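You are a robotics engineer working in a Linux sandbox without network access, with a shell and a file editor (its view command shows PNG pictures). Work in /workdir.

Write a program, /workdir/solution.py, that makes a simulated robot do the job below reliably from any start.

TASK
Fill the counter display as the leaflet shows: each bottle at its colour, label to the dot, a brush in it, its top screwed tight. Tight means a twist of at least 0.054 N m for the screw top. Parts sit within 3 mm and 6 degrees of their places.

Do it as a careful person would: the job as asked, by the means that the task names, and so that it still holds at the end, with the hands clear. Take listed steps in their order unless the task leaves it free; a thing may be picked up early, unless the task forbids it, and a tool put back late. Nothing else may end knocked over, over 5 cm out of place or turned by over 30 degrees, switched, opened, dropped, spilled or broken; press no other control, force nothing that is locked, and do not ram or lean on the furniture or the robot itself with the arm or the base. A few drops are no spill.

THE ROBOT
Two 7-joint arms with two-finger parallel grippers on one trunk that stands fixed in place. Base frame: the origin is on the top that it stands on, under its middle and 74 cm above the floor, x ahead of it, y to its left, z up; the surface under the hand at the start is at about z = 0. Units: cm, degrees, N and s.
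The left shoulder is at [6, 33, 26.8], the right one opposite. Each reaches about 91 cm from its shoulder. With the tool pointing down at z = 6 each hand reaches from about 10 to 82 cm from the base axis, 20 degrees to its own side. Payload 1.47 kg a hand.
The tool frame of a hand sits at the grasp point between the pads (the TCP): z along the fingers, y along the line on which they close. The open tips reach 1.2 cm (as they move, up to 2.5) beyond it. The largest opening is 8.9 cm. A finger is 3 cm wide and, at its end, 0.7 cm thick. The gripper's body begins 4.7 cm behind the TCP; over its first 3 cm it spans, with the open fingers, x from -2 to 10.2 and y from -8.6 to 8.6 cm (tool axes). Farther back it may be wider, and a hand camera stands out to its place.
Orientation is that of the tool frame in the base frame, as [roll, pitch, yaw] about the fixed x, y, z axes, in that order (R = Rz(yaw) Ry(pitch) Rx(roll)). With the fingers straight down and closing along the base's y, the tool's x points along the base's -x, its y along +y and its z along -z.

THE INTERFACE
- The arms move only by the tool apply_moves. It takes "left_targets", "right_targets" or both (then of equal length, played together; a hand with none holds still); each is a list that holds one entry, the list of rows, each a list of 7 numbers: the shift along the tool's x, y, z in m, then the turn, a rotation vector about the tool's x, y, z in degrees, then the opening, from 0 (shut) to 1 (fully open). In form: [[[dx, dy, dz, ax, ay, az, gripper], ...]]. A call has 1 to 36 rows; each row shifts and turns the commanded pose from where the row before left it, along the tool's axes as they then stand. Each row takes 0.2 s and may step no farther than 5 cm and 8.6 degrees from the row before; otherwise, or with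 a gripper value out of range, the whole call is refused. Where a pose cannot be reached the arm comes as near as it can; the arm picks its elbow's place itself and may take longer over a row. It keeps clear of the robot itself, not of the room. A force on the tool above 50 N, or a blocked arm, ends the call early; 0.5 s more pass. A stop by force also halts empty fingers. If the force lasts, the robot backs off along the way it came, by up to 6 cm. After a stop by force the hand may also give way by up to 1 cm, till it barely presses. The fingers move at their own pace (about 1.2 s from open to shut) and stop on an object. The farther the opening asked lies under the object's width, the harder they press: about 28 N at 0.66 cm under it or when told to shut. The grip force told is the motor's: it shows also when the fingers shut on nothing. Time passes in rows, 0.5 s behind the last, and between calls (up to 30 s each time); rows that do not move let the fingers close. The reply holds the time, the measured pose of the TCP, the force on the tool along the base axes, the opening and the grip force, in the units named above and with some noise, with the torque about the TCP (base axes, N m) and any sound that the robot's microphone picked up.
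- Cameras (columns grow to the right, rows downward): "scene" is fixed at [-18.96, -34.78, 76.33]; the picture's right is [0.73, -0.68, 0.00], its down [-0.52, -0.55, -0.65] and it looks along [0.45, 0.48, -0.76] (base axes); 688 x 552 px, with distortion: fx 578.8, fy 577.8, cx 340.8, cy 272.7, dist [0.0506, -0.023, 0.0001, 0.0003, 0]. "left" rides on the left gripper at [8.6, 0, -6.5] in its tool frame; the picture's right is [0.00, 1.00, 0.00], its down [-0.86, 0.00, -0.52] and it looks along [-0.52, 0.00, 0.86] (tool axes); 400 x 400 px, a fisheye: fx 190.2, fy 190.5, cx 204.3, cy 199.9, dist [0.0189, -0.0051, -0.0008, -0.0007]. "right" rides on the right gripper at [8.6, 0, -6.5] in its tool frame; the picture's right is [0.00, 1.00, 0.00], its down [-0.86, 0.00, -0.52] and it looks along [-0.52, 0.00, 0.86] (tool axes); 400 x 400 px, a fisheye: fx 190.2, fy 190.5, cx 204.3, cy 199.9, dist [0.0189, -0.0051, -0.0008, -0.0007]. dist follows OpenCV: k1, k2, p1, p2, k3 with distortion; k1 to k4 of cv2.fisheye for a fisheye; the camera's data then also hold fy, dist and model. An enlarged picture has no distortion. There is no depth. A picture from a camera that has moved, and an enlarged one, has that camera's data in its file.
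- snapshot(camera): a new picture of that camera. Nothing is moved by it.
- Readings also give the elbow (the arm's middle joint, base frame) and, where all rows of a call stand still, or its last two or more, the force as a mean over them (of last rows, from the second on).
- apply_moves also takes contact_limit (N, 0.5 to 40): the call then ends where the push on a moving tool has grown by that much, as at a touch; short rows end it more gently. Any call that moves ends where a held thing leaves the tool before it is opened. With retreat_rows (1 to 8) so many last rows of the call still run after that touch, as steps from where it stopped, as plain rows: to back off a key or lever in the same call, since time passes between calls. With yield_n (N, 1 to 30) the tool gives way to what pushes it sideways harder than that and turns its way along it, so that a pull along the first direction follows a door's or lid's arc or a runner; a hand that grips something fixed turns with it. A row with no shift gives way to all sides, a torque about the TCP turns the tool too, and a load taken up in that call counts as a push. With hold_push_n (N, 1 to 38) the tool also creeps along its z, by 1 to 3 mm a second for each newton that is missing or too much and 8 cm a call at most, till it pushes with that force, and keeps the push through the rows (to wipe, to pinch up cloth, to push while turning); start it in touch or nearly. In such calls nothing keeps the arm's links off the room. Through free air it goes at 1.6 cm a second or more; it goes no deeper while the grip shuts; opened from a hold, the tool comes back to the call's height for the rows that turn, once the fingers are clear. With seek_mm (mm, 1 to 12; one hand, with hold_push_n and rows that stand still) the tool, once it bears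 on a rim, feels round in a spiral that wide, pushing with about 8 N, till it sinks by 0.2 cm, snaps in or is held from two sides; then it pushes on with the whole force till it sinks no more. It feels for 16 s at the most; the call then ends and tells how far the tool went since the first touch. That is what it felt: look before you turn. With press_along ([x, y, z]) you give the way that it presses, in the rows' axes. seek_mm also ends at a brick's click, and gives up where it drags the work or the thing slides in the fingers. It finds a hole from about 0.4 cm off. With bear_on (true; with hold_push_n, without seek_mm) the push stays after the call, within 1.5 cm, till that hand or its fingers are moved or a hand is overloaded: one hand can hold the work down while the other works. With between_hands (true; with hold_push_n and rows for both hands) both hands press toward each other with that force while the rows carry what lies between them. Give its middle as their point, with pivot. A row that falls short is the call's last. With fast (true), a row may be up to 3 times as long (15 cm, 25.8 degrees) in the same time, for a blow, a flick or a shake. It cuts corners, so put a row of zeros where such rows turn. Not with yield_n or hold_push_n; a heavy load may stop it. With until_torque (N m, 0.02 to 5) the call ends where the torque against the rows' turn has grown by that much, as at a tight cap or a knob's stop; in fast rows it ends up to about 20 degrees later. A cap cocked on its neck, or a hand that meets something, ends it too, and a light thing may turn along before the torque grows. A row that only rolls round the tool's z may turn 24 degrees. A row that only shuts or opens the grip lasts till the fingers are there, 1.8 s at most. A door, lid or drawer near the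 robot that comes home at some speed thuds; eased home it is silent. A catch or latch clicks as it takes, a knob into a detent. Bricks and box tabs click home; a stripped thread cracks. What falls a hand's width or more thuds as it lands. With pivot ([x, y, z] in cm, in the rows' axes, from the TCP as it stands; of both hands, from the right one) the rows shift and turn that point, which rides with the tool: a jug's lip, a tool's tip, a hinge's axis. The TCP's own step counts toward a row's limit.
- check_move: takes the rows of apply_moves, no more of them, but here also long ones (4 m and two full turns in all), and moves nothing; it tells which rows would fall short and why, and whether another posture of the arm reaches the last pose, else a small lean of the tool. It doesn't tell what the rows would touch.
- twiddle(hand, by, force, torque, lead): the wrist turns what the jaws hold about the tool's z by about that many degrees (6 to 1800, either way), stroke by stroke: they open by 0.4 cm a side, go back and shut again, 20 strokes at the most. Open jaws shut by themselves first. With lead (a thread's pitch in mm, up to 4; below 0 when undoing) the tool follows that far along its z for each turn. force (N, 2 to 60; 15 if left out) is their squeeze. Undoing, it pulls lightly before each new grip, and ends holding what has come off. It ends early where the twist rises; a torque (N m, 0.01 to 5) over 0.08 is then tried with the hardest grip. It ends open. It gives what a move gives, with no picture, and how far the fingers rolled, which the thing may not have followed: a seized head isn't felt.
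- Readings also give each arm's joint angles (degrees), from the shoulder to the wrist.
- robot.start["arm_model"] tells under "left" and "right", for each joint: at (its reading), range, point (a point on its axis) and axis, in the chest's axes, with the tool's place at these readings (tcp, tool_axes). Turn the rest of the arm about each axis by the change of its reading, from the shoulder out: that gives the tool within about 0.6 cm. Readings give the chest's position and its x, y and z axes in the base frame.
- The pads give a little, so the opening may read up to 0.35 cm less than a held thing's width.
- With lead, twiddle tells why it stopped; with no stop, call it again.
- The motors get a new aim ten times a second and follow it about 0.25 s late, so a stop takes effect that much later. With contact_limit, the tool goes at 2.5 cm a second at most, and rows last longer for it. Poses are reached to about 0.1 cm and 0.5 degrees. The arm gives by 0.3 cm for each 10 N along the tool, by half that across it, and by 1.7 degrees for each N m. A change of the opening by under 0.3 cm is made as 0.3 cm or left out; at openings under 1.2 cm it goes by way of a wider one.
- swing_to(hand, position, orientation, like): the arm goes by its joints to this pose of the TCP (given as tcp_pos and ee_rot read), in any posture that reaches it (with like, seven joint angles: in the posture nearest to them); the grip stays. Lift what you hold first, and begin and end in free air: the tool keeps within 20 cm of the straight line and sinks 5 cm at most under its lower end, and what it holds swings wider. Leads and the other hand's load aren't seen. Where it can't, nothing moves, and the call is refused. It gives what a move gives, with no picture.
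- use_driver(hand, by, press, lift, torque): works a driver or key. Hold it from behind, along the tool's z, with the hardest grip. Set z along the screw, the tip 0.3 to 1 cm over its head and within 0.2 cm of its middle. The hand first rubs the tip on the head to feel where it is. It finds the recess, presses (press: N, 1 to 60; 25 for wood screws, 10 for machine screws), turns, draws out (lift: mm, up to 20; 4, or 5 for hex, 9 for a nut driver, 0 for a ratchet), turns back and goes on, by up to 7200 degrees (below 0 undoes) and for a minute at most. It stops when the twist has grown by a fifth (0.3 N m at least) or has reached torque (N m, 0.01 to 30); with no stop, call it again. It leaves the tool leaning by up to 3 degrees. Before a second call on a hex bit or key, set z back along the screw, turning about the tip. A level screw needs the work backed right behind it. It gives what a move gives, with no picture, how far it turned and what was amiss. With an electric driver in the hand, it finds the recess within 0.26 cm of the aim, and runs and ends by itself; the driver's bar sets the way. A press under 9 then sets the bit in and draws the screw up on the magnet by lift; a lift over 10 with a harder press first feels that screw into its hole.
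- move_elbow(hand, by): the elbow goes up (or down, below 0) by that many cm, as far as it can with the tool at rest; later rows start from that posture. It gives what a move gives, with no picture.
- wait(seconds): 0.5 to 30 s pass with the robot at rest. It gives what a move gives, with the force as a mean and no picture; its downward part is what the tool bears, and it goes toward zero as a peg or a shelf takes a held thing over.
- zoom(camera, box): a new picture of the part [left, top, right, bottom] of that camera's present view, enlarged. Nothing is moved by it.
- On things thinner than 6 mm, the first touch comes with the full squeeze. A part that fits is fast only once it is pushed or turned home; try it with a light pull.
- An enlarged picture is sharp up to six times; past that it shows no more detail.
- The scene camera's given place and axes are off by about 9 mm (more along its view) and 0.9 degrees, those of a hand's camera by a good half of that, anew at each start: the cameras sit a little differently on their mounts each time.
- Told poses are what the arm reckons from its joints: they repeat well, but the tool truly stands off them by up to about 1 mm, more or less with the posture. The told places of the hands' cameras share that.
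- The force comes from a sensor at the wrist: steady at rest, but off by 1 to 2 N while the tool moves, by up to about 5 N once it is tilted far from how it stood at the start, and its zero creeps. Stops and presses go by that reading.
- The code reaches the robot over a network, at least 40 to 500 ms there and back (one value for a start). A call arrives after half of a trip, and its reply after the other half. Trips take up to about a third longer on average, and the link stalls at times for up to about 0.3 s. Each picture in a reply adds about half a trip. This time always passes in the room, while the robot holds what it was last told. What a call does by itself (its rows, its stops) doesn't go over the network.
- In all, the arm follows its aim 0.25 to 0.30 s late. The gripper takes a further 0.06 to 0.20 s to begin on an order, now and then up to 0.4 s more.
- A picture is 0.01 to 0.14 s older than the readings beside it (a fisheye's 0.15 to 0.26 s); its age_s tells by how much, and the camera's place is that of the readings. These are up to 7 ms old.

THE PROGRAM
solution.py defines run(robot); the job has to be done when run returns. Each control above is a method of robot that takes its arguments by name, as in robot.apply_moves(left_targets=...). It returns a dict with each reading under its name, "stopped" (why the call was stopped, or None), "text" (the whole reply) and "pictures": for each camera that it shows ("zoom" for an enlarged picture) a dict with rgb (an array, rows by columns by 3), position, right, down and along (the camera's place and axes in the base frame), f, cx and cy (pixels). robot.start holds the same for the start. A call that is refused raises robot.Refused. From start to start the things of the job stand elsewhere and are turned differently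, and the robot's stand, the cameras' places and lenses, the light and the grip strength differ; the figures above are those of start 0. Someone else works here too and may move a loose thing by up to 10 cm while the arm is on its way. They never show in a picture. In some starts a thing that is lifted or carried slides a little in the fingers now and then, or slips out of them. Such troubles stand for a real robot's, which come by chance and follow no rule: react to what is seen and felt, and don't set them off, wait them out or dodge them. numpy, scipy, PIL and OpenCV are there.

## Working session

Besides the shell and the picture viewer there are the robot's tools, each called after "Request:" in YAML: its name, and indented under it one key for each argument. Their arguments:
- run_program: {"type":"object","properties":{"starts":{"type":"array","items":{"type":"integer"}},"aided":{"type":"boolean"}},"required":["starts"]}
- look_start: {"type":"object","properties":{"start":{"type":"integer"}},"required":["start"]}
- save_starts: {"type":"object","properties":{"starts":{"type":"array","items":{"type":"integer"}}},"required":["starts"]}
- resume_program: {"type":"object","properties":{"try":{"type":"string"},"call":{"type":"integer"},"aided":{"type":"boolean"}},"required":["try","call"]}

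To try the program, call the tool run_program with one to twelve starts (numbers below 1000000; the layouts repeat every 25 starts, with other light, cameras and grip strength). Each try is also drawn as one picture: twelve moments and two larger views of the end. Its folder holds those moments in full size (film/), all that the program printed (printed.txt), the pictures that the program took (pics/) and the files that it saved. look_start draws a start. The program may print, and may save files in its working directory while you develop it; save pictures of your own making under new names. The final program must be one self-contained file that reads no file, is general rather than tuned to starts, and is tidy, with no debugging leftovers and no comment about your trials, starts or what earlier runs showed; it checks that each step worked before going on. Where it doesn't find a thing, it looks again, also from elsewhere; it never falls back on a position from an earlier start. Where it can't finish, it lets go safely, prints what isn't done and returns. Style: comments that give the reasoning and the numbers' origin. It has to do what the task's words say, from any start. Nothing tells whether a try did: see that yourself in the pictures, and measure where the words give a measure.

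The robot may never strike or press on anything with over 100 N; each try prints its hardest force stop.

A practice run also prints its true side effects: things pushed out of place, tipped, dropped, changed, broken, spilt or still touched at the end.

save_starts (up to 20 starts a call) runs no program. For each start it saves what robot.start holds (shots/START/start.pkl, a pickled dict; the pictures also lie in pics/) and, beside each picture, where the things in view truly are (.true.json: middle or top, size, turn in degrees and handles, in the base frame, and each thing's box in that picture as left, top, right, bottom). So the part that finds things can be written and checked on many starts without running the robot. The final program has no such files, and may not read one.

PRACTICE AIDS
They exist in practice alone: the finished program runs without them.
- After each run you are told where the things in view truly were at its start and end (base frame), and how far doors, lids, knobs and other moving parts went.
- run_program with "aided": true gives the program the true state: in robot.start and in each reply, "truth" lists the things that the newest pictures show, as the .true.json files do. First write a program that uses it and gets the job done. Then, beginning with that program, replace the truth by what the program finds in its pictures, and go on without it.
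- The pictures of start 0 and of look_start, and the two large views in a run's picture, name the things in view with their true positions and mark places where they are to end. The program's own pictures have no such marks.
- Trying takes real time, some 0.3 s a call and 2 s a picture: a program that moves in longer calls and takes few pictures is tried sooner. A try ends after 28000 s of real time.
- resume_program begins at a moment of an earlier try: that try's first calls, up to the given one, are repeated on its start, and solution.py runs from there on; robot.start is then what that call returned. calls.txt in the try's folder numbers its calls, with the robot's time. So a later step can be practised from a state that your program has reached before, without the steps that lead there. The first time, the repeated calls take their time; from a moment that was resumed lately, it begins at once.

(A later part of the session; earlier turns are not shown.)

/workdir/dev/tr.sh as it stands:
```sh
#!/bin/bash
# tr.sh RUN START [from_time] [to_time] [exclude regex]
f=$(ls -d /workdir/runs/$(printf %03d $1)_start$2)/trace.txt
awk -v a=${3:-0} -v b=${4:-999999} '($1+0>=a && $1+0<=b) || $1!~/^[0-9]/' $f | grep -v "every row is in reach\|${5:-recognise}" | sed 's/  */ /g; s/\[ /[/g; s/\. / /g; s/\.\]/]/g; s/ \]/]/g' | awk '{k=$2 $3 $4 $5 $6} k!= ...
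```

Request:
run_program:
  starts: [100,101,102,103,104,105,106,107,108,109,110,111]
  aided: true

```text
start 100: the program ran to its end; ended at 2315 s after 1355 calls; force stops 0; side effects: none; picture: runs/028_start100/film.png
truly, at the start (base frame, cm): counter display middle [27.2, 20.8, 1.1], turned -135.0 degrees; square bottle middle [25.1, 67.2, 2.5], turned -108.0 degrees; bottle brush insert middle [19.5, -2.2, 3.4], turned -57.0 degrees; square bottle middle [0.6, -14.2, 2.5], turned -24.0 degrees; bottle brush insert middle [21.4, -5.2, 3.4], turned -57.0 degrees; square bottle middle [38.0, 52.0, 2.5], turned -110.0 degrees; bottle brush insert middle [23.3, -8.1, 3.4], turned -57.0 degrees; square bottle middle [11.8, 56.5, 2.5], turned -119.0 degrees; bottle brush insert middle [22.9, -0.1, 3.4], turned -57.0 degrees; square bottle middle [43.8, 57.1, 2.5], turned 94.0 degrees; bottle brush insert middle [24.8, -3.0, 3.4], turned -57.0 degrees; square bottle middle [17.6, -14.8, 2.5], turned -111.0 degrees; bottle brush insert middle [26.6, -6.0, 3.4], turned -57.0 degrees; header card middle [37.8, -7.2, 6.1], turned -87.0 degrees; screw top middle [13.1, 43.3, 1.7], turned -76.0 degrees; screw top middle [21.1, 50.8, 1.0], turned 136.0 degrees
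truly, at the end (base frame, cm): counter display middle [26.9, 20.8, 1.1], turned -136.0 degrees; square bottle middle [35.8, 29.5, 3.7], turned -135.0 degrees; square bottle middle [32.3, 26.0, 3.7], turned -136.0 degrees; square bottle middle [28.7, 22.5, 3.7], turned -135.0 degrees; bottle brush insert middle [17.9, 12.0, 4.5], turned -46.0 degrees; square bottle middle [25.1, 19.1, 3.7], turned -135.0 degrees; square bottle middle [13.0, -15.3, 2.5], turned -122.0 degrees; square bottle middle [17.9, 12.1, 3.7], turned -136.0 degrees; header card middle [37.8, -7.2, 6.1], turned -87.0 degrees; screw top middle [25.1, 19.1, 6.7], turned -145.0 degrees; screw top middle [37.0, 12.0, 1.7], turned 2.0 degrees; screw top middle [35.8, 29.5, 6.7], turned 112.0 degrees; screw top middle [28.7, 22.5, 6.7], turned -105.0 degrees; screw top middle [32.3, 26.0, 6.7], turned -91.0 degrees; screw top middle [13.0, -15.3, 6.0], turned -40.0 degrees
Not done: 2 x top, 1 x card, as a top can't be found or brought to its place.

start 101: the program ran to its end; ended at 1411 s after 1029 calls; force stops 0; side effects: none; picture: runs/028_start101/film.png
truly, at the start (base frame, cm): counter display middle [21.3, -11.2, 1.1], turned -87.0 degrees; bottle brush insert middle [22.4, -32.7, 3.4], turned -112.0 degrees; square bottle middle [6.2, -50.0, 2.5], turned -22.0 degrees; bottle brush insert middle [21.0, -35.9, 3.4], turned -112.0 degrees; square bottle middle [42.2, 22.1, 2.5], turned -44.0 degrees; bottle brush insert middle [19.7, -39.1, 3.4], turned -112.0 degrees; square bottle middle [32.2, 10.1, 2.5], turned -79.0 degrees; bottle brush insert middle [26.1, -34.2, 3.4], turned -112.0 degrees; square bottle middle [24.3, 26.1, 2.5], turned 70.0 degrees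; bottle brush insert middle [24.7, -37.4, 3.4], turned -112.0 degrees; square bottle middle [13.8, -47.9, 2.5], turned -60.0 degrees; bottle brush insert middle [23.4, -40.7, 3.4], turned -112.0 degrees; header card middle [34.8, -30.8, 6.1], turned -87.0 degrees; screw top middle [18.9, 12.2, 1.0], turned 81.0 degrees; screw top middle [34.1, 18.4, 1.7], turned -70.0 degrees; screw top middle [38.8, 12.2, 1.0], turned 3.0 degrees
truly, at the end (base frame, cm): counter display middle [21.3, -11.3, 1.1], turned -87.0 degrees; square bottle middle [20.8, 1.2, 3.7], turned -87.0 degrees; square bottle middle [21.0, -3.8, 3.7], turned -87.0 degrees; bottle brush insert middle [21.2, -8.8, 4.5], turned -27.0 degrees; square bottle middle [21.2, -8.8, 3.7], turned -87.0 degrees; bottle brush insert middle [21.6, -18.8, 4.5], turned -27.0 degrees; square bottle middle [21.4, -13.8, 3.7], turned -87.0 degrees; square bottle middle [21.7, -18.7, 3.7], turned -87.0 degrees; bottle brush insert middle [21.5, -13.8, 4.5], turned -59.0 degrees; square bottle middle [21.8, -23.8, 3.7], turned -88.0 degrees; bottle brush insert middle [21.9, -23.8, 4.5], turned -55.0 degrees; header card middle [34.8, -30.8, 6.1], turned -87.0 degrees; screw top middle [6.4, 6.4, 1.0], turned 139.0 degrees; screw top middle [12.1, 17.4, 1.0], turned 133.0 degrees; screw top middle [21.0, -3.8, 6.7], turned 70.0 degrees; screw top middle [34.1, 18.4, 1.7], turned -70.0 degrees
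Not done: 4 x top, 1 x card, as a top can't be found or brought to its place.

start 102: the program ran to its end; ended at 1647 s after 990 calls; force stops 0; side effects: none; picture: runs/028_start102/film.png
truly, at the start (base frame, cm): counter display middle [24.6, -21.0, 1.1], turned -89.0 degrees; square bottle middle [15.9, 20.7, 2.5], turned 162.0 degrees; bottle brush insert middle [14.4, -43.1, 3.4], turned -76.0 degrees; square bottle middle [7.1, -52.6, 2.5], turned -124.0 degrees; bottle brush insert middle [15.2, -46.5, 3.4], turned -76.0 degrees; square bottle middle [26.2, 15.1, 2.5], turned -7.0 degrees; bottle brush insert middle [16.0, -49.9, 3.4], turned -76.0 degrees; square bottle middle [11.6, 2.9, 2.5], turned -1.0 degrees; bottle brush insert middle [18.2, -42.1, 3.4], turned -76.0 degrees; square bottle middle [38.6, 12.0, 2.5], turned -97.0 degrees; bottle brush insert middle [19.1, -45.5, 3.4], turned -76.0 degrees; square bottle middle [27.5, -63.3, 2.5], turned -164.0 degrees; bottle brush insert middle [19.9, -48.9, 3.4], turned -76.0 degrees; header card middle [37.1, -44.3, 6.1], turned -86.0 degrees; screw top middle [5.5, -10.0, 1.0], turned -164.0 degrees; screw top middle [19.5, 6.4, 1.0], turned 143.0 degrees
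truly, at the end (base frame, cm): counter display middle [24.6, -21.1, 1.1], turned -89.0 degrees; square bottle middle [24.5, -8.6, 3.7], turned -88.0 degrees; bottle brush insert middle [24.5, -13.6, 4.5], turned 11.0 degrees; square bottle middle [24.5, -13.6, 3.7], turned -89.0 degrees; bottle brush insert middle [24.6, -23.6, 4.5], turned 60.0 degrees; square bottle middle [24.6, -18.6, 3.7], turned -89.0 degrees; bottle brush insert middle [24.7, -33.6, 4.5], turned -24.0 degrees; square bottle middle [24.6, -23.6, 3.7], turned -88.0 degrees; bottle brush insert middle [24.4, -8.6, 4.5], turned 66.0 degrees; square bottle middle [24.7, -28.6, 3.7], turned -89.0 degrees; bottle brush insert middle [24.6, -18.7, 4.5], turned 67.0 degrees; square bottle middle [24.7, -33.6, 3.7], turned -89.0 degrees; bottle brush insert middle [24.7, -28.5, 4.5], turned 2.0 degrees; header card middle [28.8, -21.1, 6.3], turned -90.0 degrees; screw top middle [24.6, -18.6, 6.7], turned 156.0 degrees; screw top middle [24.6, -23.6, 6.7], turned -88.0 degrees
The display is filled.

start 103: the program ran to its end; ended at 1961 s after 1092 calls; force stops 0; side effects: none; picture: runs/028_start103/film.png
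truly, at the start (base frame, cm): counter display middle [23.5, -21.4, 1.1], turned 91.0 degrees; bottle brush insert middle [20.5, -41.5, 3.4], turned -90.0 degrees; square bottle middle [10.8, -45.5, 2.5], turned 82.0 degrees; bottle brush insert middle [20.5, -45.0, 3.4], turned -90.0 degrees; square bottle middle [38.3, -1.0, 2.5], turned 34.0 degrees; bottle brush insert middle [20.5, -48.5, 3.4], turned -90.0 degrees; square bottle middle [13.7, 15.0, 2.5], turned 54.0 degrees; bottle brush insert middle [24.5, -41.5, 3.4], turned -90.0 degrees; square bottle middle [27.5, 20.1, 2.5], turned 130.0 degrees; bottle brush insert middle [24.5, -45.0, 3.4], turned -90.0 degrees; square bottle middle [19.4, -62.5, 2.5], turned 165.0 degrees; bottle brush insert middle [24.5, -48.5, 3.4], turned -90.0 degrees; header card middle [36.0, -43.9, 6.1], turned -83.0 degrees; screw top middle [30.9, 4.0, 1.0], turned -94.0 degrees; screw top middle [10.5, -1.7, 1.7], turned -117.0 degrees; screw top middle [22.4, -0.7, 1.0], turned 148.0 degrees
truly, at the end (base frame, cm): counter display middle [23.5, -21.4, 1.1], turned 91.0 degrees; square bottle middle [23.7, -33.9, 3.7], turned 91.0 degrees; bottle brush insert middle [23.6, -29.0, 4.5], turned -27.0 degrees; square bottle middle [23.6, -28.9, 3.7], turned 91.0 degrees; bottle brush insert middle [23.5, -18.9, 4.5], turned 2.0 degrees; square bottle middle [23.5, -23.9, 3.7], turned 92.0 degrees; bottle brush insert middle [23.3, -8.9, 4.5], turned -31.0 degrees; square bottle middle [23.5, -18.9, 3.7], turned 92.0 degrees; bottle brush insert middle [23.7, -33.9, 4.5], turned -58.0 degrees; square bottle middle [23.4, -13.9, 3.7], turned 91.0 degrees; bottle brush insert middle [23.5, -24.0, 4.5], turned -57.0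 degrees; square bottle middle [23.3, -8.9, 3.7], turned 92.0 degrees; bottle brush insert middle [23.4, -13.9, 4.5], turned -59.0 degrees; header card middle [19.3, -21.4, 6.3], turned 91.0 degrees; screw top middle [23.5, -18.9, 6.7], turned 60.0 degrees; screw top middle [23.5, -23.9, 6.7], turned -79.0 degrees
The display is filled.

start 104: the program ran to its end; ended at 1909 s after 1154 calls; force stops 0; side effects: none; picture: runs/028_start104/film.png
truly, at the start (base frame, cm): counter display middle [18.8, -1.0, 1.1], turned -101.0 degrees; square bottle middle [22.9, 37.4, 2.5], turned -25.0 degrees; bottle brush insert middle [18.5, -23.7, 3.4], turned -80.0 degrees; square bottle middle [12.1, -42.5, 2.5], turned -11.0 degrees; bottle brush insert middle [19.1, -27.1, 3.4], turned -80.0 degrees; square bottle middle [39.6, 20.1, 2.5], turned 2.0 degrees; bottle brush insert middle [19.7, -30.6, 3.4], turned -80.0 degrees; square bottle middle [18.4, 32.2, 2.5], turned -84.0 degrees; bottle brush insert middle [22.4, -23.0, 3.4], turned -80.0 degrees; square bottle middle [30.5, 41.6, 2.5], turned -14.0 degrees; bottle brush insert middle [23.0, -26.4, 3.4], turned -80.0 degrees; square bottle middle [31.4, -38.4, 2.5], turned -168.0 degrees; bottle brush insert middle [23.6, -29.9, 3.4], turned -80.0 degrees; header card middle [38.7, -17.8, 6.1], turned -102.0 degrees; screw top middle [21.2, 20.9, 1.7], turned -104.0 degrees; screw top middle [14.8, 23.1, 1.7], turned -96.0 degrees
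truly, at the end (base frame, cm): counter display middle [18.8, -1.2, 1.1], turned -101.0 degrees; square bottle middle [21.1, 11.0, 3.7], turned -100.0 degrees; square bottle middle [20.2, 6.2, 3.7], turned -100.0 degrees; square bottle middle [19.3, 1.3, 3.7], turned -100.0 degrees; square bottle middle [18.4, -3.6, 3.7], turned -100.0 degrees; bottle brush insert middle [16.5, -13.5, 4.5], turned -128.0 degrees; square bottle middle [17.4, -8.6, 3.7], turned -100.0 degrees; square bottle middle [16.5, -13.5, 3.7], turned -101.0 degrees; header card middle [38.7, -17.8, 6.1], turned -102.0 degrees; screw top middle [20.2, 6.2, 6.7], turned -45.0 degrees; screw top middle [19.3, 1.3, 6.7], turned -162.0 degrees; screw top middle [18.4, -3.6, 6.7], turned -81.0 degrees; screw top middle [17.4, -8.6, 6.7], turned 4.0 degrees; screw top middle [21.1, 11.0, 6.7], turned 66.0 degrees; screw top middle [40.6, 26.1, 1.0], turned 173.0 degrees
Not done: 1 x top, 1 x card, as a top can't be found or brought to its place.

start 105: the program ran to its end; ended at 1977 s after 1143 calls; force stops 0; side effects: none; picture: runs/028_start105/film.png
truly, at the start (base frame, cm): counter display middle [16.5, 16.2, 1.1], turned 19.0 degrees; square bottle middle [4.3, 49.5, 2.5], turned 76.0 degrees; bottle brush insert middle [16.4, -7.6, 3.4], turned -96.0 degrees; square bottle middle [-5.0, -9.9, 2.5], turned 55.0 degrees; bottle brush insert middle [16.0, -11.1, 3.4], turned -96.0 degrees; square bottle middle [21.1, 48.4, 2.5], turned 54.0 degrees; bottle brush insert middle [15.6, -14.6, 3.4], turned -96.0 degrees; square bottle middle [4.5, 42.6, 2.5], turned -80.0 degrees; bottle brush insert middle [20.4, -8.0, 3.4], turned -96.0 degrees; square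 bottle middle [27.0, 56.4, 2.5], turned -173.0 degrees; bottle brush insert middle [20.0, -11.5, 3.4], turned -96.0 degrees; square bottle middle [16.1, -28.7, 2.5], turned -150.0 degrees; bottle brush insert middle [19.6, -15.0, 3.4], turned -96.0 degrees; header card middle [30.5, -11.5, 6.1], turned -71.0 degrees; screw top middle [18.1, 39.5, 1.7], turned -109.0 degrees; screw top middle [-1.9, 40.6, 1.0], turned 9.0 degrees
truly, at the end (base frame, cm): counter display middle [16.6, 16.3, 1.1], turned 19.0 degrees; square bottle middle [4.8, 12.2, 3.7], turned 20.0 degrees; square bottle middle [9.5, 13.9, 3.7], turned 20.0 degrees; square bottle middle [14.2, 15.5, 3.7], turned 19.0 degrees; bottle brush insert middle [23.6, 18.8, 4.5], turned -99.0 degrees; square bottle middle [18.9, 17.1, 3.7], turned 20.0 degrees; square bottle middle [23.7, 18.8, 3.7], turned 19.0 degrees; square bottle middle [28.4, 20.4, 3.7], turned 19.0 degrees; bottle brush insert middle [28.4, 20.4, 4.5], turned -42.0 degrees; header card middle [30.5, -11.5, 6.1], turned -71.0 degrees; screw top middle [9.5, 13.9, 6.7], turned -51.0 degrees; screw top middle [-1.9, 40.6, 1.0], turned 9.0 degrees; screw top middle [4.8, 12.2, 6.7], turned 157.0 degrees; screw top middle [14.2, 15.5, 6.7], turned -58.0 degrees; screw top middle [17.3, 31.0, 1.0], turned 46.0 degrees; screw top middle [18.9, 17.1, 6.7], turned -71.0 degrees
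Not done: 2 x top, 1 x card, as a top can't be found or brought to its place.

start 106: the program ran to its end; ended at 1677 s after 1085 calls; force stops 0; side effects: none; picture: runs/028_start106/film.png
truly, at the start (base frame, cm): counter display middle [15.8, -8.5, 1.1], turned -90.0 degrees; square bottle middle [36.6, 23.6, 2.5], turned 53.0 degrees; bottle brush insert middle [20.8, -28.9, 3.4], turned -95.0 degrees; square bottle middle [14.2, -44.9, 2.5], turned 100.0 degrees; bottle brush insert middle [20.5, -32.4, 3.4], turned -95.0 degrees; square bottle middle [29.6, 16.1, 2.5], turned -104.0 degrees; bottle brush insert middle [20.2, -35.9, 3.4], turned -95.0 degrees; bottle brush insert middle [24.8, -29.3, 3.4], turned -95.0 degrees; square bottle middle [29.0, 29.4, 2.5], turned 63.0 degrees; bottle brush insert middle [24.5, -32.8, 3.4], turned -95.0 degrees; square bottle middle [31.6, -42.4, 2.5], turned -114.0 degrees; bottle brush insert middle [24.2, -36.3, 3.4], turned -95.0 degrees; header card middle [35.0, -26.1, 6.1], turned -84.0 degrees; screw top middle [9.4, 13.0, 1.0], turned -80.0 degrees; screw top middle [6.1, 6.3, 1.7], turned -122.0 degrees; screw top middle [13.8, 13.0, 1.7], turned -109.0 degrees
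truly, at the end (base frame, cm): counter display middle [15.8, -8.5, 1.1], turned -90.0 degrees; square bottle middle [15.9, 4.0, 3.7], turned -90.0 degrees; square bottle middle [15.9, -1.0, 3.7], turned -90.0 degrees; square bottle middle [15.8, -6.0, 3.7], turned -90.0 degrees; square bottle middle [15.8, -11.0, 3.7], turned -90.0 degrees; square bottle middle [15.8, -16.0, 3.7], turned -90.0 degrees; square bottle middle [15.7, -21.0, 3.7], turned -89.0 degrees; header card middle [20.0, -8.6, 6.3], turned -90.0 degrees; screw top middle [15.8, -6.0, 6.7], turned -12.0 degrees; screw top middle [15.9, 4.0, 6.7], turned -87.0 degrees; screw top middle [15.9, -1.0, 6.7], turned -139.0 degrees; screw top middle [15.8, -16.0, 6.7], turned -58.0 degrees; screw top middle [15.8, -11.0, 6.7], turned -28.0 degrees; screw top middle [15.7, -21.0, 6.7], turned -56.0 degrees
The display is filled.

start 107: the program ran to its end; ended at 1331 s after 737 calls; force stops 0; side effects: none; picture: runs/028_start107/film.png
truly, at the start (base frame, cm): counter display middle [19.1, 8.2, 1.1], turned -88.0 degrees; square bottle middle [15.1, 57.8, 2.5], turned -122.0 degrees; bottle brush insert middle [19.7, -15.1, 3.4], turned -95.0 degrees; square bottle middle [5.2, -24.0, 2.5], turned 110.0 degrees; bottle brush insert middle [19.4, -18.6, 3.4], turned -95.0 degrees; square bottle middle [44.4, 36.7, 2.5], turned 7.0 degrees; bottle brush insert middle [19.1, -22.1, 3.4], turned -95.0 degrees; square bottle middle [19.6, 47.6, 2.5], turned -100.0 degrees; bottle brush insert middle [23.7, -15.4, 3.4], turned -95.0 degrees; square bottle middle [26.6, 55.6, 2.5], turned -54.0 degrees; bottle brush insert middle [23.4, -18.9, 3.4], turned -95.0 degrees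; square bottle middle [26.9, -33.1, 2.5], turned -34.0 degrees; bottle brush insert middle [23.1, -22.4, 3.4], turned -95.0 degrees; header card middle [32.2, -12.1, 6.1], turned -87.0 degrees; screw top middle [28.3, 24.6, 1.7], turned -72.0 degrees; screw top middle [17.1, 31.0, 1.0], turned 82.0 degrees
truly, at the end (base frame, cm): counter display middle [19.0, 7.8, 1.1], turned -89.0 degrees; square bottle middle [18.8, 20.3, 3.7], turned -89.0 degrees; bottle brush insert middle [19.7, -15.1, 3.4], turned -95.0 degrees; square bottle middle [5.2, -24.0, 2.5], turned 110.0 degrees; bottle brush insert middle [19.4, -18.6, 3.4], turned -95.0 degrees; square bottle middle [18.9, 10.4, 3.7], turned -89.0 degrees; bottle brush insert middle [19.1, -22.1, 3.4], turned -95.0 degrees; square bottle middle [19.1, 5.3, 3.7], turned -89.0 degrees; bottle brush insert middle [23.7, -15.4, 3.4], turned -95.0 degrees; square bottle middle [19.0, 0.3, 3.7], turned -89.0 degrees; bottle brush insert middle [23.4, -18.9, 3.4], turned -95.0 degrees; square bottle middle [19.2, -4.7, 3.7], turned -90.0 degrees; bottle brush insert middle [23.1, -22.4, 3.4], turned -95.0 degrees; header card middle [32.2, -12.1, 6.1], turned -87.0 degrees; screw top middle [28.3, 24.6, 1.7], turned -72.0 degrees; screw top middle [17.1, 31.0, 1.0], turned 82.0 degrees
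Not done: 1 x bottle, 6 x brush, 6 x top, 1 x card, as a bottle can't be found or brought to its place.

start 108: the program ran to its end; ended at 1425 s after 1035 calls; force stops 0; side effects: none; picture: runs/028_start108/film.png
truly, at the start (base frame, cm): counter display middle [25.1, 10.1, 1.1], turned -150.0 degrees; square bottle middle [16.0, 46.9, 2.5], turned 136.0 degrees; bottle brush insert middle [18.2, -16.7, 3.4], turned -58.0 degrees; square bottle middle [19.2, -38.6, 2.5], turned 120.0 degrees; bottle brush insert middle [20.1, -19.7, 3.4], turned -58.0 degrees; square bottle middle [39.6, 43.2, 2.5], turned -95.0 degrees; bottle brush insert middle [21.9, -22.6, 3.4], turned -58.0 degrees; square bottle middle [25.7, 44.9, 2.5], turned 58.0 degrees; bottle brush insert middle [21.6, -14.6, 3.4], turned -58.0 degrees; square bottle middle [34.7, 54.7, 2.5], turned 66.0 degrees; bottle brush insert middle [23.5, -17.6, 3.4], turned -58.0 degrees; square bottle middle [28.8, -29.7, 2.5], turned 146.0 degrees; bottle brush insert middle [25.3, -20.5, 3.4], turned -58.0 degrees; header card middle [37.0, -13.8, 6.1], turned -95.0 degrees; screw top middle [16.8, 37.4, 1.0], turned -14.0 degrees; screw top middle [4.1, 19.4, 1.0], turned 73.0 degrees
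truly, at the end (base frame, cm): counter display middle [25.1, 10.1, 1.1], turned -150.0 degrees; square bottle middle [35.9, 16.4, 3.7], turned -149.0 degrees; square bottle middle [31.6, 13.8, 3.7], turned -149.0 degrees; square bottle middle [27.3, 11.3, 3.7], turned -149.0 degrees; bottle brush insert middle [14.3, 3.8, 4.5], turned -59.0 degrees; square bottle middle [23.0, 8.8, 3.7], turned -149.0 degrees; square bottle middle [18.6, 6.2, 3.7], turned -150.0 degrees; square bottle middle [14.3, 3.7, 3.7], turned -150.0 degrees; bottle brush insert middle [18.6, 6.2, 4.5], turned -29.0 degrees; header card middle [37.0, -13.8, 6.1], turned -95.0 degrees; screw top middle [16.8, 37.4, 1.0], turned -14.0 degrees; screw top middle [35.9, 16.4, 7.2], turned -106.0 degrees; screw top middle [27.3, 11.3, 6.7], turned -58.0 degrees; screw top middle [23.0, 8.8, 6.7], turned -100.0 degrees; screw top middle [31.6, 13.8, 6.7], turned -96.0 degrees; screw top middle [42.3, 33.2, 1.0], turned 116.0 degrees
Not done: 3 x top, 1 x card, as a top can't be found or brought to its place.

start 109: the program ran to its end; ended at 1607 s after 1004 calls; force stops 0; side effects: none; picture: runs/028_start109/film.png
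truly, at the start (base frame, cm): counter display middle [26.6, 13.7, 1.1], turned -175.0 degrees; bottle brush insert middle [17.9, -3.4, 3.4], turned -98.0 degrees; square bottle middle [8.8, -16.9, 2.5], turned 126.0 degrees; bottle brush insert middle [17.4, -6.9, 3.4], turned -98.0 degrees; square bottle middle [26.7, 54.5, 2.5], turned 155.0 degrees; bottle brush insert middle [16.9, -10.4, 3.4], turned -98.0 degrees; square bottle middle [16.1, 43.0, 2.5], turned -147.0 degrees; bottle brush insert middle [21.9, -4.0, 3.4], turned -98.0 degrees; square bottle middle [37.5, 58.7, 2.5], turned -118.0 degrees; bottle brush insert middle [21.4, -7.5, 3.4], turned -98.0 degrees; square bottle middle [28.9, -23.4, 2.5], turned -4.0 degrees; bottle brush insert middle [20.9, -10.9, 3.4], turned -98.0 degrees; header card middle [37.7, -7.7, 6.1], turned -109.0 degrees; screw top middle [2.5, 21.8, 1.0], turned -158.0 degrees; screw top middle [34.9, 40.0, 1.0], turned -151.0 degrees; screw top middle [21.6, 26.7, 1.7], turned -52.0 degrees
truly, at the end (base frame, cm): counter display middle [26.6, 13.7, 1.1], turned -175.0 degrees; square bottle middle [39.0, 14.6, 3.7], turned -175.0 degrees; square bottle middle [34.0, 14.2, 3.7], turned -175.0 degrees; bottle brush insert middle [24.1, 13.4, 4.5], turned -54.0 degrees; square bottle middle [29.1, 13.8, 3.7], turned -175.0 degrees; bottle brush insert middle [14.1, 12.7, 4.5], turned -87.0 degrees; square bottle middle [24.1, 13.4, 3.7], turned -175.0 degrees; square bottle middle [19.1, 13.0, 3.7], turned -175.0 degrees; square bottle middle [14.1, 12.7, 3.7], turned -176.0 degrees; header card middle [37.7, -7.7, 6.1], turned -109.0 degrees; screw top middle [2.5, 21.8, 1.0], turned -158.0 degrees; screw top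 middle [29.1, 13.8, 6.7], turned -95.0 degrees; screw top middle [39.0, 14.6, 6.7], turned -137.0 degrees; screw top middle [19.1, 13.0, 6.7], turned -166.0 degrees; screw top middle [34.0, 14.2, 6.7], turned -72.0 degrees; screw top middle [24.1, 13.4, 6.7], turned -78.0 degrees
Not done: 1 x top, 1 x card, as a top can't be found or brought to its place.

start 110: the program ran to its end; ended at 1418 s after 929 calls; force stops 0; side effects: none; picture: runs/028_start110/film.png
truly, at the start (base frame, cm): counter display middle [18.9, 8.9, 1.1], turned -89.0 degrees; square bottle middle [11.8, 47.5, 2.5], turned 19.0 degrees; bottle brush insert middle [18.2, -16.1, 3.4], turned -69.0 degrees; square bottle middle [7.6, -21.1, 2.5], turned -91.0 degrees; bottle brush insert middle [19.5, -19.4, 3.4], turned -69.0 degrees; square bottle middle [36.7, 40.1, 2.5], turned -50.0 degrees; bottle brush insert middle [20.8, -22.6, 3.4], turned -69.0 degrees; square bottle middle [20.2, 39.9, 2.5], turned -147.0 degrees; bottle brush insert middle [21.9, -14.7, 3.4], turned -69.0 degrees; square bottle middle [42.7, 42.1, 2.5], turned 26.0 degrees; bottle brush insert middle [23.2, -17.9, 3.4], turned -69.0 degrees; square bottle middle [19.5, -34.9, 2.5], turned 119.0 degrees; bottle brush insert middle [24.5, -21.2, 3.4], turned -69.0 degrees; header card middle [37.7, -8.7, 6.1], turned -94.0 degrees; screw top middle [4.9, 21.4, 1.0], turned -41.0 degrees; screw top middle [19.1, 32.7, 1.0], turned -149.0 degrees
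truly, at the end (base frame, cm): counter display middle [18.9, 8.9, 1.1], turned -89.0 degrees; square bottle middle [18.6, 21.4, 3.7], turned -88.0 degrees; bottle brush insert middle [18.2, -16.1, 3.4], turned -69.0 degrees; square bottle middle [18.7, 16.4, 3.7], turned -89.0 degrees; bottle brush insert middle [19.5, -19.4, 3.4], turned -69.0 degrees; square bottle middle [18.9, 11.4, 3.7], turned -89.0 degrees; bottle brush insert middle [20.8, -22.6, 3.4], turned -69.0 degrees; square bottle middle [19.0, 6.4, 3.7], turned -89.0 degrees; bottle brush insert middle [21.9, -14.7, 3.4], turned -69.0 degrees; square bottle middle [19.1, 1.4, 3.7], turned -89.0 degrees; bottle brush insert middle [23.2, -17.9, 3.4], turned -69.0 degrees; square bottle middle [17.9, -40.9, 1.8], turned 165.0 degrees; bottle brush insert middle [24.5, -21.2, 3.4], turned -69.0 degrees; header card middle [37.7, -8.7, 6.1], turned -94.0 degrees; screw top middle [4.9, 21.4, 1.0], turned -41.0 degrees; screw top middle [19.1, 32.7, 1.0], turned -149.0 degrees
Not done: 1 x bottle, 6 x brush, 6 x top, 1 x card, as a bottle can't be found or brought to its place.

start 111: the program ran to its end; ended at 1583 s after 1128 calls; force stops 0; side effects: none; picture: runs/028_start111/film.png
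truly, at the start (base frame, cm): counter display middle [20.1, 8.9, 1.1], turned -88.0 degrees; square bottle middle [15.4, 57.4, 2.5], turned -84.0 degrees; bottle brush insert middle [15.2, -13.7, 3.4], turned -81.0 degrees; square bottle middle [9.5, -22.3, 2.5], turned 25.0 degrees; bottle brush insert middle [15.8, -17.2, 3.4], turned -81.0 degrees; square bottle middle [38.9, 33.6, 2.5], turned -96.0 degrees; bottle brush insert middle [16.3, -20.6, 3.4], turned -81.0 degrees; square bottle middle [19.7, 41.3, 2.5], turned 177.0 degrees; bottle brush insert middle [19.1, -13.1, 3.4], turned -81.0 degrees; square bottle middle [33.8, 38.9, 2.5], turned 101.0 degrees; bottle brush insert middle [19.7, -16.5, 3.4], turned -81.0 degrees; square bottle middle [36.7, -37.1, 2.5], turned 7.0 degrees; bottle brush insert middle [20.3, -20.0, 3.4], turned -81.0 degrees; header card middle [36.1, -5.7, 6.1], turned -61.0 degrees; screw top middle [4.1, 19.7, 1.0], turned 106.0 degrees; screw top middle [15.0, 35.0, 1.0], turned 102.0 degrees
truly, at the end (base frame, cm): counter display middle [20.0, 8.9, 1.1], turned -88.0 degrees; square bottle middle [19.6, 21.4, 3.7], turned -87.0 degrees; square bottle middle [19.8, 16.4, 3.7], turned -87.0 degrees; square bottle middle [19.9, 11.4, 3.7], turned -87.0 degrees; bottle brush insert middle [20.5, -3.6, 4.5], turned -114.0 degrees; square bottle middle [20.2, 6.4, 3.7], turned -87.0 degrees; square bottle middle [20.3, 1.4, 3.7], turned -88.0 degrees; square bottle middle [20.6, -3.6, 3.7], turned -88.0 degrees; bottle brush insert middle [20.3, 1.4, 4.5], turned -116.0 degrees; header card middle [36.1, -5.7, 6.1], turned -61.0 degrees; screw top middle [19.9, 11.4, 6.7], turned 178.0 degrees; screw top middle [15.0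, 35.0, 1.0], turned 102.0 degrees; screw top middle [19.8, 16.4, 6.7], turned -110.0 degrees; screw top middle [20.2, 6.4, 6.7], turned -84.0 degrees; screw top middle [44.5, 17.6, 1.0], turned 78.0 degrees; screw top middle [19.6, 21.4, 6.7], turned -154.0 degrees
Not done: 2 x top, 1 x card, as a top can't be found or brought to its place.
```

```bash
cd /workdir; cat > dev/troubles.sh <<'E'
#!/bin/bash
for d in /workdir/runs/$(printf %03d $1)_start*; do echo "== ${d##*start}: $(grep TROUBLE $d/trace.txt | sed "s/TROUBLE //; s/isn't where it was/MISSING/; s/the //g; s/there is //; s/would fall short from this posture/SHORT/" | awk '{t=$1; $1=""; if($0!=p){printf "%s%s;",t,$0} else printf "%s,",t; p=$0}' | cut -c1-${W:-420})"; done
E
chmod +x dev/troubles.sh; dev/troubles.sh 28
```

```text
== 100: 371 a bottle MISSING;1481 top doesn't go onto neck;1534 top meets no brush's head;1585,1614 a top MISSING;1954 top meets no brush's head;1996,2038,2079,2120,2161,2202,2243,2284,
== 101: 1035 a top MISSING;1065,1095,1125,1154,1184,1213,1244,1274,1304,1333,1362,1391,
== 102: 931 no free way for right arm;1064,1064,1064,
== 103: 551 a bottle MISSING;1158 left hand fell short by 1.8 cm;
== 104: 624 a brush MISSING;1188 a top MISSING;1563,1590,1617,1644,1672,1699,1726,1754,1781,1808,1835,1863,1890,
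== 105: 446 a bottle MISSING;481,516,552,690,1344 right hand fell short by 1.4 cm;1514 left hand fell short by 1.2 cm;1788 right hand fell short by 1.5 cm;1811 left hand fell short by 1.2 cm;1817 left hand fell short by 1.3 cm;1842 right hand fell short by 1.5 cm;1847,1869 left hand fell short by 1.3 cm;1875,1897 right hand fell short by 1.5 cm;1903,1923 left hand fell short by 1.2 cm;1930,1952 right hand fell short by 1.5 c
== 106: 262 bottle is turned otherwise than it seemed;650 a brush MISSING;794,1433 no room to turn top;
== 107: 482 a bottle MISSING;525,564,605,634 no free way for left arm;874 a bottle MISSING;917,956,997,1027 no free way for left arm;1046 a bottle MISSING;1092,1138,1176 no free way for left arm;1198 a bottle MISSING;1248,1274 no free way for left arm;1299 a bottle MISSING;
== 108: 744 right hand fell short by 0.8 cm;1168,1194 a top MISSING;1212,1231,1252,1272,1292,1312,1331,1351,1370,1391,1411,
== 109: 772 right arm SHORT;1472,1480,1491,1505,1514,1531,1540 no free way for right arm;1544,1562 right hand fell short by 0.7 cm;1568 right hand fell short by 0.8 cm;1574,1580,1586,
== 110: 575 a bottle MISSING;
== 111: 833 no free way for right arm;1283 a top MISSING;1305,1329,1352,1376,1400,1424,1448,1473,1497,1521,1546,1569,
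```

```bash
cd /workdir; X="recognise\|marks\|plan \|gripped\|spots"; W=175 dev/tr.sh 28 100 1420 1620 "$X" | head -34; echo; W=175 dev/tr.sh 28 100 1880 2040 "$X" | head -20; echo 107; W=150 dev/tr.sh 28 107 440 640 "marks\|plan \|gripped\|spots" | head -22; echo 110;  W=150 dev/tr.sh 28 110 550 760 "marks\|plan \|spots" | head -16
```

```text
1423 TAKE top 4 [37 12 0.95] left lean 58.0 [34 -9 21 156 -50 38 -59]
1431 confirm top 0.92 [0.02 0.12 0] 0.51 0.48
1439 PUT home 2.3 [21.44 15.58 5.5] [15 18 34 120 -4 103 -172]
1446 dots [3, 0, 1, 2, 5] [-0.07 0.1 0] 0.15
1458 feel top 0.09 1.41
1460 eased {} 0.24 [0.19 0.02 -0.15] [-0.5 0.1 0.4]
1462 eased {} 0.01 [-0.03 0.08 -0.07] [0.7 2 7.7]
1479 TEXT apply_moves ['the left tool went since the first touch: [0.38, 0.57, 0.02]']
1479 eased {'seek_mm': 5} 0.02 [0.05 0.75 0.05] [-6.2 -2.7 4.8]
1481 TROUBLE the top doesn't go onto the neck
1481 PUT stand 2.3 [13 -15 0] [62 55 4 66 28 108 -147]
1487 set down top 4.36 [-0.7 -0.1 1.1]
1502 TAKE top 4 [21.19 50.74 0.95] left lean 58.0 [-21 -19 6 163 -30 58 -38]
1508 confirm top 0.88 [-0.2 0.06 0] 0.39 0.48
1516 PUT home 2.3 [21.32 15.6 5.5] [14 18 35 120 -4 103 -171]
1524 dots [3, 0, 1, 2, 5] [-0.04 -0 0] 0.01
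1534 TROUBLE the top meets no brush's head
1534 PUT stand 2.3 [31 45 0] [-55 16 1 130 30 86 -161]
1549 set down top 0.09 [-1 0.3 1.9]
1553 TAKE top 4 [31 45 1.7] left lean 0.03 [-26 -27 -0 165 -0 43 -161]
1561 confirm top 0.91 [-0.11 -0.05 0] 0.0 0.86
1570 PUT home 2.3 [21.29 15.57 5.5] [49 -48 -0 166 -0 62 -132]
1576 dots [1, 2, 3, 4, 5] [0.08 -0.1 0] -0.12
1585 TROUBLE the top meets no brush's head
1585 PUT stand 2.3 [37 12 0] [34 -7 0 146 -0 40 169]
1600 set down top -0.01 [-0.8 0.5 1.3]
1604 TAKE top 4 [13 -15 1.7] left lean 0.03 [82 12 0 123 -0 45 142]
1614 confirm top 0.48 [0.45 -0.46 0] 0.0 0.87
1614 TROUBLE a top isn't where it was

1918 TAKE top 4 [37 12 1.7] left lean 0.03 [34 -7 0 146 0 40 79]
1933 confirm top 0.6 [0.04 0.04 0] 0.0 0.86
1940 PUT home 2.3 [21.42 15.56 5.5] [49 -48 -0 166 -0 61 77]
1945 dots [3, 4, 5] [-0 -0.02 0] -0.05
1954 TROUBLE the top meets no brush's head
1954 PUT stand 2.3 [40 15 0] [28 -5 0 144 0 40 73]
1964 set down top -0.01 [0 -0.3 1]
1968 TAKE top 4 [40 15 1.7] left lean 0.03 [28 -5 -0 144 -0 40 88]
1975 confirm top 0.62 [0 -0.02 0] 0.0 0.86
1983 PUT home 2.3 [21.43 15.54 5.5] [48 -48 0 166 0 61 92]
1987 dots [3, 4, 5] [0 -0.02 0] -0.02
1996 TROUBLE the top meets no brush's head
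1996 PUT stand 2.3 [37 12 0] [34 -7 0 146 0 40 94]
2006 set down top 0.0 [0.2 -0.3 1.1]
2010 TAKE top 4 [37 12 1.7] left lean 0.03 [34 -7 0 146 0 40 94]
2016 confirm top 0.62 [-0.01 0.02 0] 0.0 0.86
2025 PUT home 2.3 [21.45 15.52 5.5] [48 -47 0 166 0 61 92]
2029 dots [3, 4, 5] [-0.01 0.03 0] -0.0
2038 TROUBLE the top meets no brush's head
2038 PUT stand 2.3 [40 15 0] [28 -5 0 144 0 40 88]
107
444 feel bottle 0.89
446 eased {} -0.02 [0.05 0.02 0.01] [-2.6 3.2 7.5]
451 DONE bottle 2 (array([0.02, 0.08, 0.65]), -89.0, 0)
464 TAKE bottle 1 [5.19 -24.03 1.85] left lean 15.0 [100 15 -7 123 -8 28 -150]
482 confirm bottle 0.41 [-0.03 0.23 0] 0.78 0.72
482 TROUBLE a bottle isn't where it was
493 recognise [5.19 -24.03 0] [0.87 0.43 0.65 0.38 0.43]
493 found bottle [5.18 -23.99 1.85] 1.0 (array([0.02, -0.01, 0.65]), 110.0, 0)
510 TAKE bottle 1 [5.18 -23.99 1.85] left lean 15.0 [55 20 40 122 -34 33 -132]
525 confirm bottle 0.41 [-0.05 0.26 0] 0.58 0.72
525 TROUBLE a bottle isn't where it was
534 recognise [5.18 -23.99 0] [0.87 0.41 0.64 0.36 0.42]
534 found bottle [5.19 -24 1.85] 1.0 (array([0.01, -0 , 0.65]), 110.0, 0)
552 TAKE bottle 1 [5.19 -24 1.85] left lean 15.0 [28 43 74 118 -66 52 -114]
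564 confirm bottle 0.4 [-0.04 0.27 0] 0.21 0.72
564 TROUBLE a bottle isn't where it was
573 recognise [5.19 -24 0] [0.86 0.42 0.65 0.36 0.42]
573 found bottle [5.21 -24.01 1.85] 1.0 (array([-0.01, 0.01, 0.65]), 110.0, 0)
590 TAKE bottle 1 [5.21 -24.01 1.85] left lean 15.0 [127 18 -34 123 8 28 -162]
605 confirm bottle 0.32 [0.26 -0.57 0] 7.32 0.72
605 TROUBLE a bottle isn't where it was
614 recognise [5.21 -24.01 0] [0.88 0.43 0.65 0.34 0.45]
110
551 eased {} 1.49 [-0.36 0.05 -1.44] [-0.5 0.7 0.2]
554 DONE bottle 5 (array([-0.04, 0 , 0.65]), -89.0, 0)
560 TAKE bottle 5 [19.53 -34.92 1.85] left lean 0.03 [70 55 17 55 -15 72 23]
566 confirm bottle 0.89 [0.08 -0.05 0] 0.31 0.87
574 gripped bottle left 2.79 [0.07 0.01 0.04]
575 TEXT apply_moves ['stopped in row 3 (left hand): the held thing left the tool; the commanded pose is now the measured one']
575 TROUBLE a bottle isn't where it was
579 recognise [19.56 -34.98 0] [0.01 0 0.01 0.01 0.02]
615 recognise [18.03 -40.88 0] [0.47 0.36 0.63 0.58 0.43]
620 recognise [18.03 -40.88 0] [0.4 0.34 0.62 0.41 0.29]
703 recognise [18.03 -40.55 0] [0.49 0.36 0.65 0.55 0.41]
711 recognise [18.03 -40.55 0] [0.43 0.27 0.5 0.47 0.35]
715 recognise [49.71 -18.11 0] [0.43 0.19 0.44 0.42 0.31]
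726 recognise [49.38 38.65 0] [0.38 0.11 0.33 0.32 0.23]
736 view failed there is no free way for the left arm
```

```bash
cd /workdir; X="recognise\|marks\|plan \|gripped\|spots"; for a in "105 1325 1345" "105 1490 1515" "105 1765 1820" "108 725 745" "109 1455 1475" "109 1541 1570" "103 1135 1160" "106 1415 1440" "102 915 935"; do set -- $a; echo "-- $1"; W=230 dev/tr.sh 28 $1 $2 $3 "$X" | tail -6; done
```

```text
-- 105
1325 DONE top 1 (array([-6.62, 28.38, -6.2]), 9.0, 90)
1329 TAKE top 1 [17.27 30.91 0.95] right lean 90.0 [80 43 -0 77 0 60 34]
1344 TEXT apply_moves ["right hand out of reach, approached as far as the arm can: row 2 (row 2: the arm would meet the robot's body; short by 1.4 cm and 0.0 degrees)"]
1344 TROUBLE the right hand fell short by 1.4 cm
1344 TAKE top 1 [18.18 39.46 1.7] right lean 38.0 [36 56 45 84 -0 37 106]
-- 105
1501 TAKE top 2 [-1.86 40.61 0.95] left lean 90.0 [-165 -32 18 169 -166 -43 29]
1514 TEXT apply_moves ["left hand out of reach, approached as far as the arm can: row 1 (row 1: the arm would meet the robot's body; short by 1.1 cm and 0.0 degrees)"]
1514 TROUBLE the left hand fell short by 1.2 cm
-- 105
1788 TEXT apply_moves ["right hand out of reach, approached as far as the arm can: row 2 (row 2: the arm would meet the robot's body; short by 1.5 cm and 0.0 degrees)"]
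1788 TROUBLE the right hand fell short by 1.5 cm
1788 TAKE top 4 [-1.86 40.61 0.95] left lean 90.0 [-165 -32 18 169 -166 -43 29]
1811 TEXT apply_moves ["left hand out of reach, approached as far as the arm can: row 1 (row 1: the arm would meet the robot's body; short by 1.3 cm and 0.0 degrees)"]
1811 TROUBLE the left hand fell short by 1.2 cm
1817 TAKE top 4 [17.27 30.91 0.95] right lean 90.0 [80 43 -0 77 0 60 34]
-- 108
729 dots [1, 2, 3, 4, 5] [0.03 0.13 0] 0.08
739 feel top 0.09 0.48
741 eased {} -0.03 [0.04 0.14 0.12] [-1.9 -1.6 6.9]
744 TROUBLE the right hand fell short by 0.8 cm
-- 109
1472 confirm top 0.94 [-0.02 -0.01 0] 0.09 0.86
1472 TEXT check_move ["right hand would fall short: row 4, 5 (row 4: the arm would meet the robot's body; short by 1.8 cm and 0.0 degrees; another posture of the arm reaches the last pose)"]
1472 TROUBLE the right arm would fall short from this posture
1472 TAKE top 5 [2.44 21.83 0.95] right lean 90.0 [55 32 44 107 -27 52 -90]
-- 109
1544 TROUBLE there is no free way for the right arm
1544 TAKE top 5 [2.47 21.89 0.95] right lean 90.0 [121 27 -31 107 18 50 60]
1562 TEXT apply_moves ["right hand out of reach, approached as far as the arm can: row 2 (row 2: the arm would meet the robot's body; short by 0.7 cm and 0.0 degrees)"]
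1562 TROUBLE the right hand fell short by 0.7 cm
-- 103
1155 TEXT apply_moves ["left hand out of reach, approached as far as the arm can: row 21 (row 21: the arm would meet the robot's body; short by 0.0 cm and 2.0 degrees)"]
1158 TEXT apply_moves ['left hand out of reach, approached as far as the arm can: row 2 (row 2: the arm would meet the other arm; short by 1.5 cm and 0.0 degrees)']
1158 TROUBLE the left hand fell short by 1.8 cm
-- 106
1415 TEXT apply_moves ['stops so far: 2']
1433 TROUBLE there is no room to turn the top
1435 TEXT swing_to ['stops so far: 2']
1436 TAKE top 5 [39.09 12.38 0.95] right lean 58.0 [69 58 -7 52 -13 95 -38]
1439 TEXT swing_to ['stops so far: 2']
-- 102
917 TAKE top 1 [28.93 -0.77 0.95] right lean 58.0 [67 15 8 124 -31 65 -36]
922 confirm top 0.91 [0.11 -0.03 0] 0.13 0.5
929 PUT home 2.3 [24.48 -13.57 5.5] [76 15 -9 121 -19 99 162]
931 REFUSED swing_to it found no way there; nothing moved [75.7 14.52 -8.75 121.46 -18.75 98.8 162.15] [61.7, 4.7, 9.2, 126.2, -29.6, 69.9, -43.3] [50.1, -24.8, 0.2, 54.6, 1.8, 35.4, -1.2]
931 TROUBLE there is no free way for the right arm
931 PUT home 2.3 [24.48 -13.57 5.5] [118 23 -54 122 -9 95 150]
```

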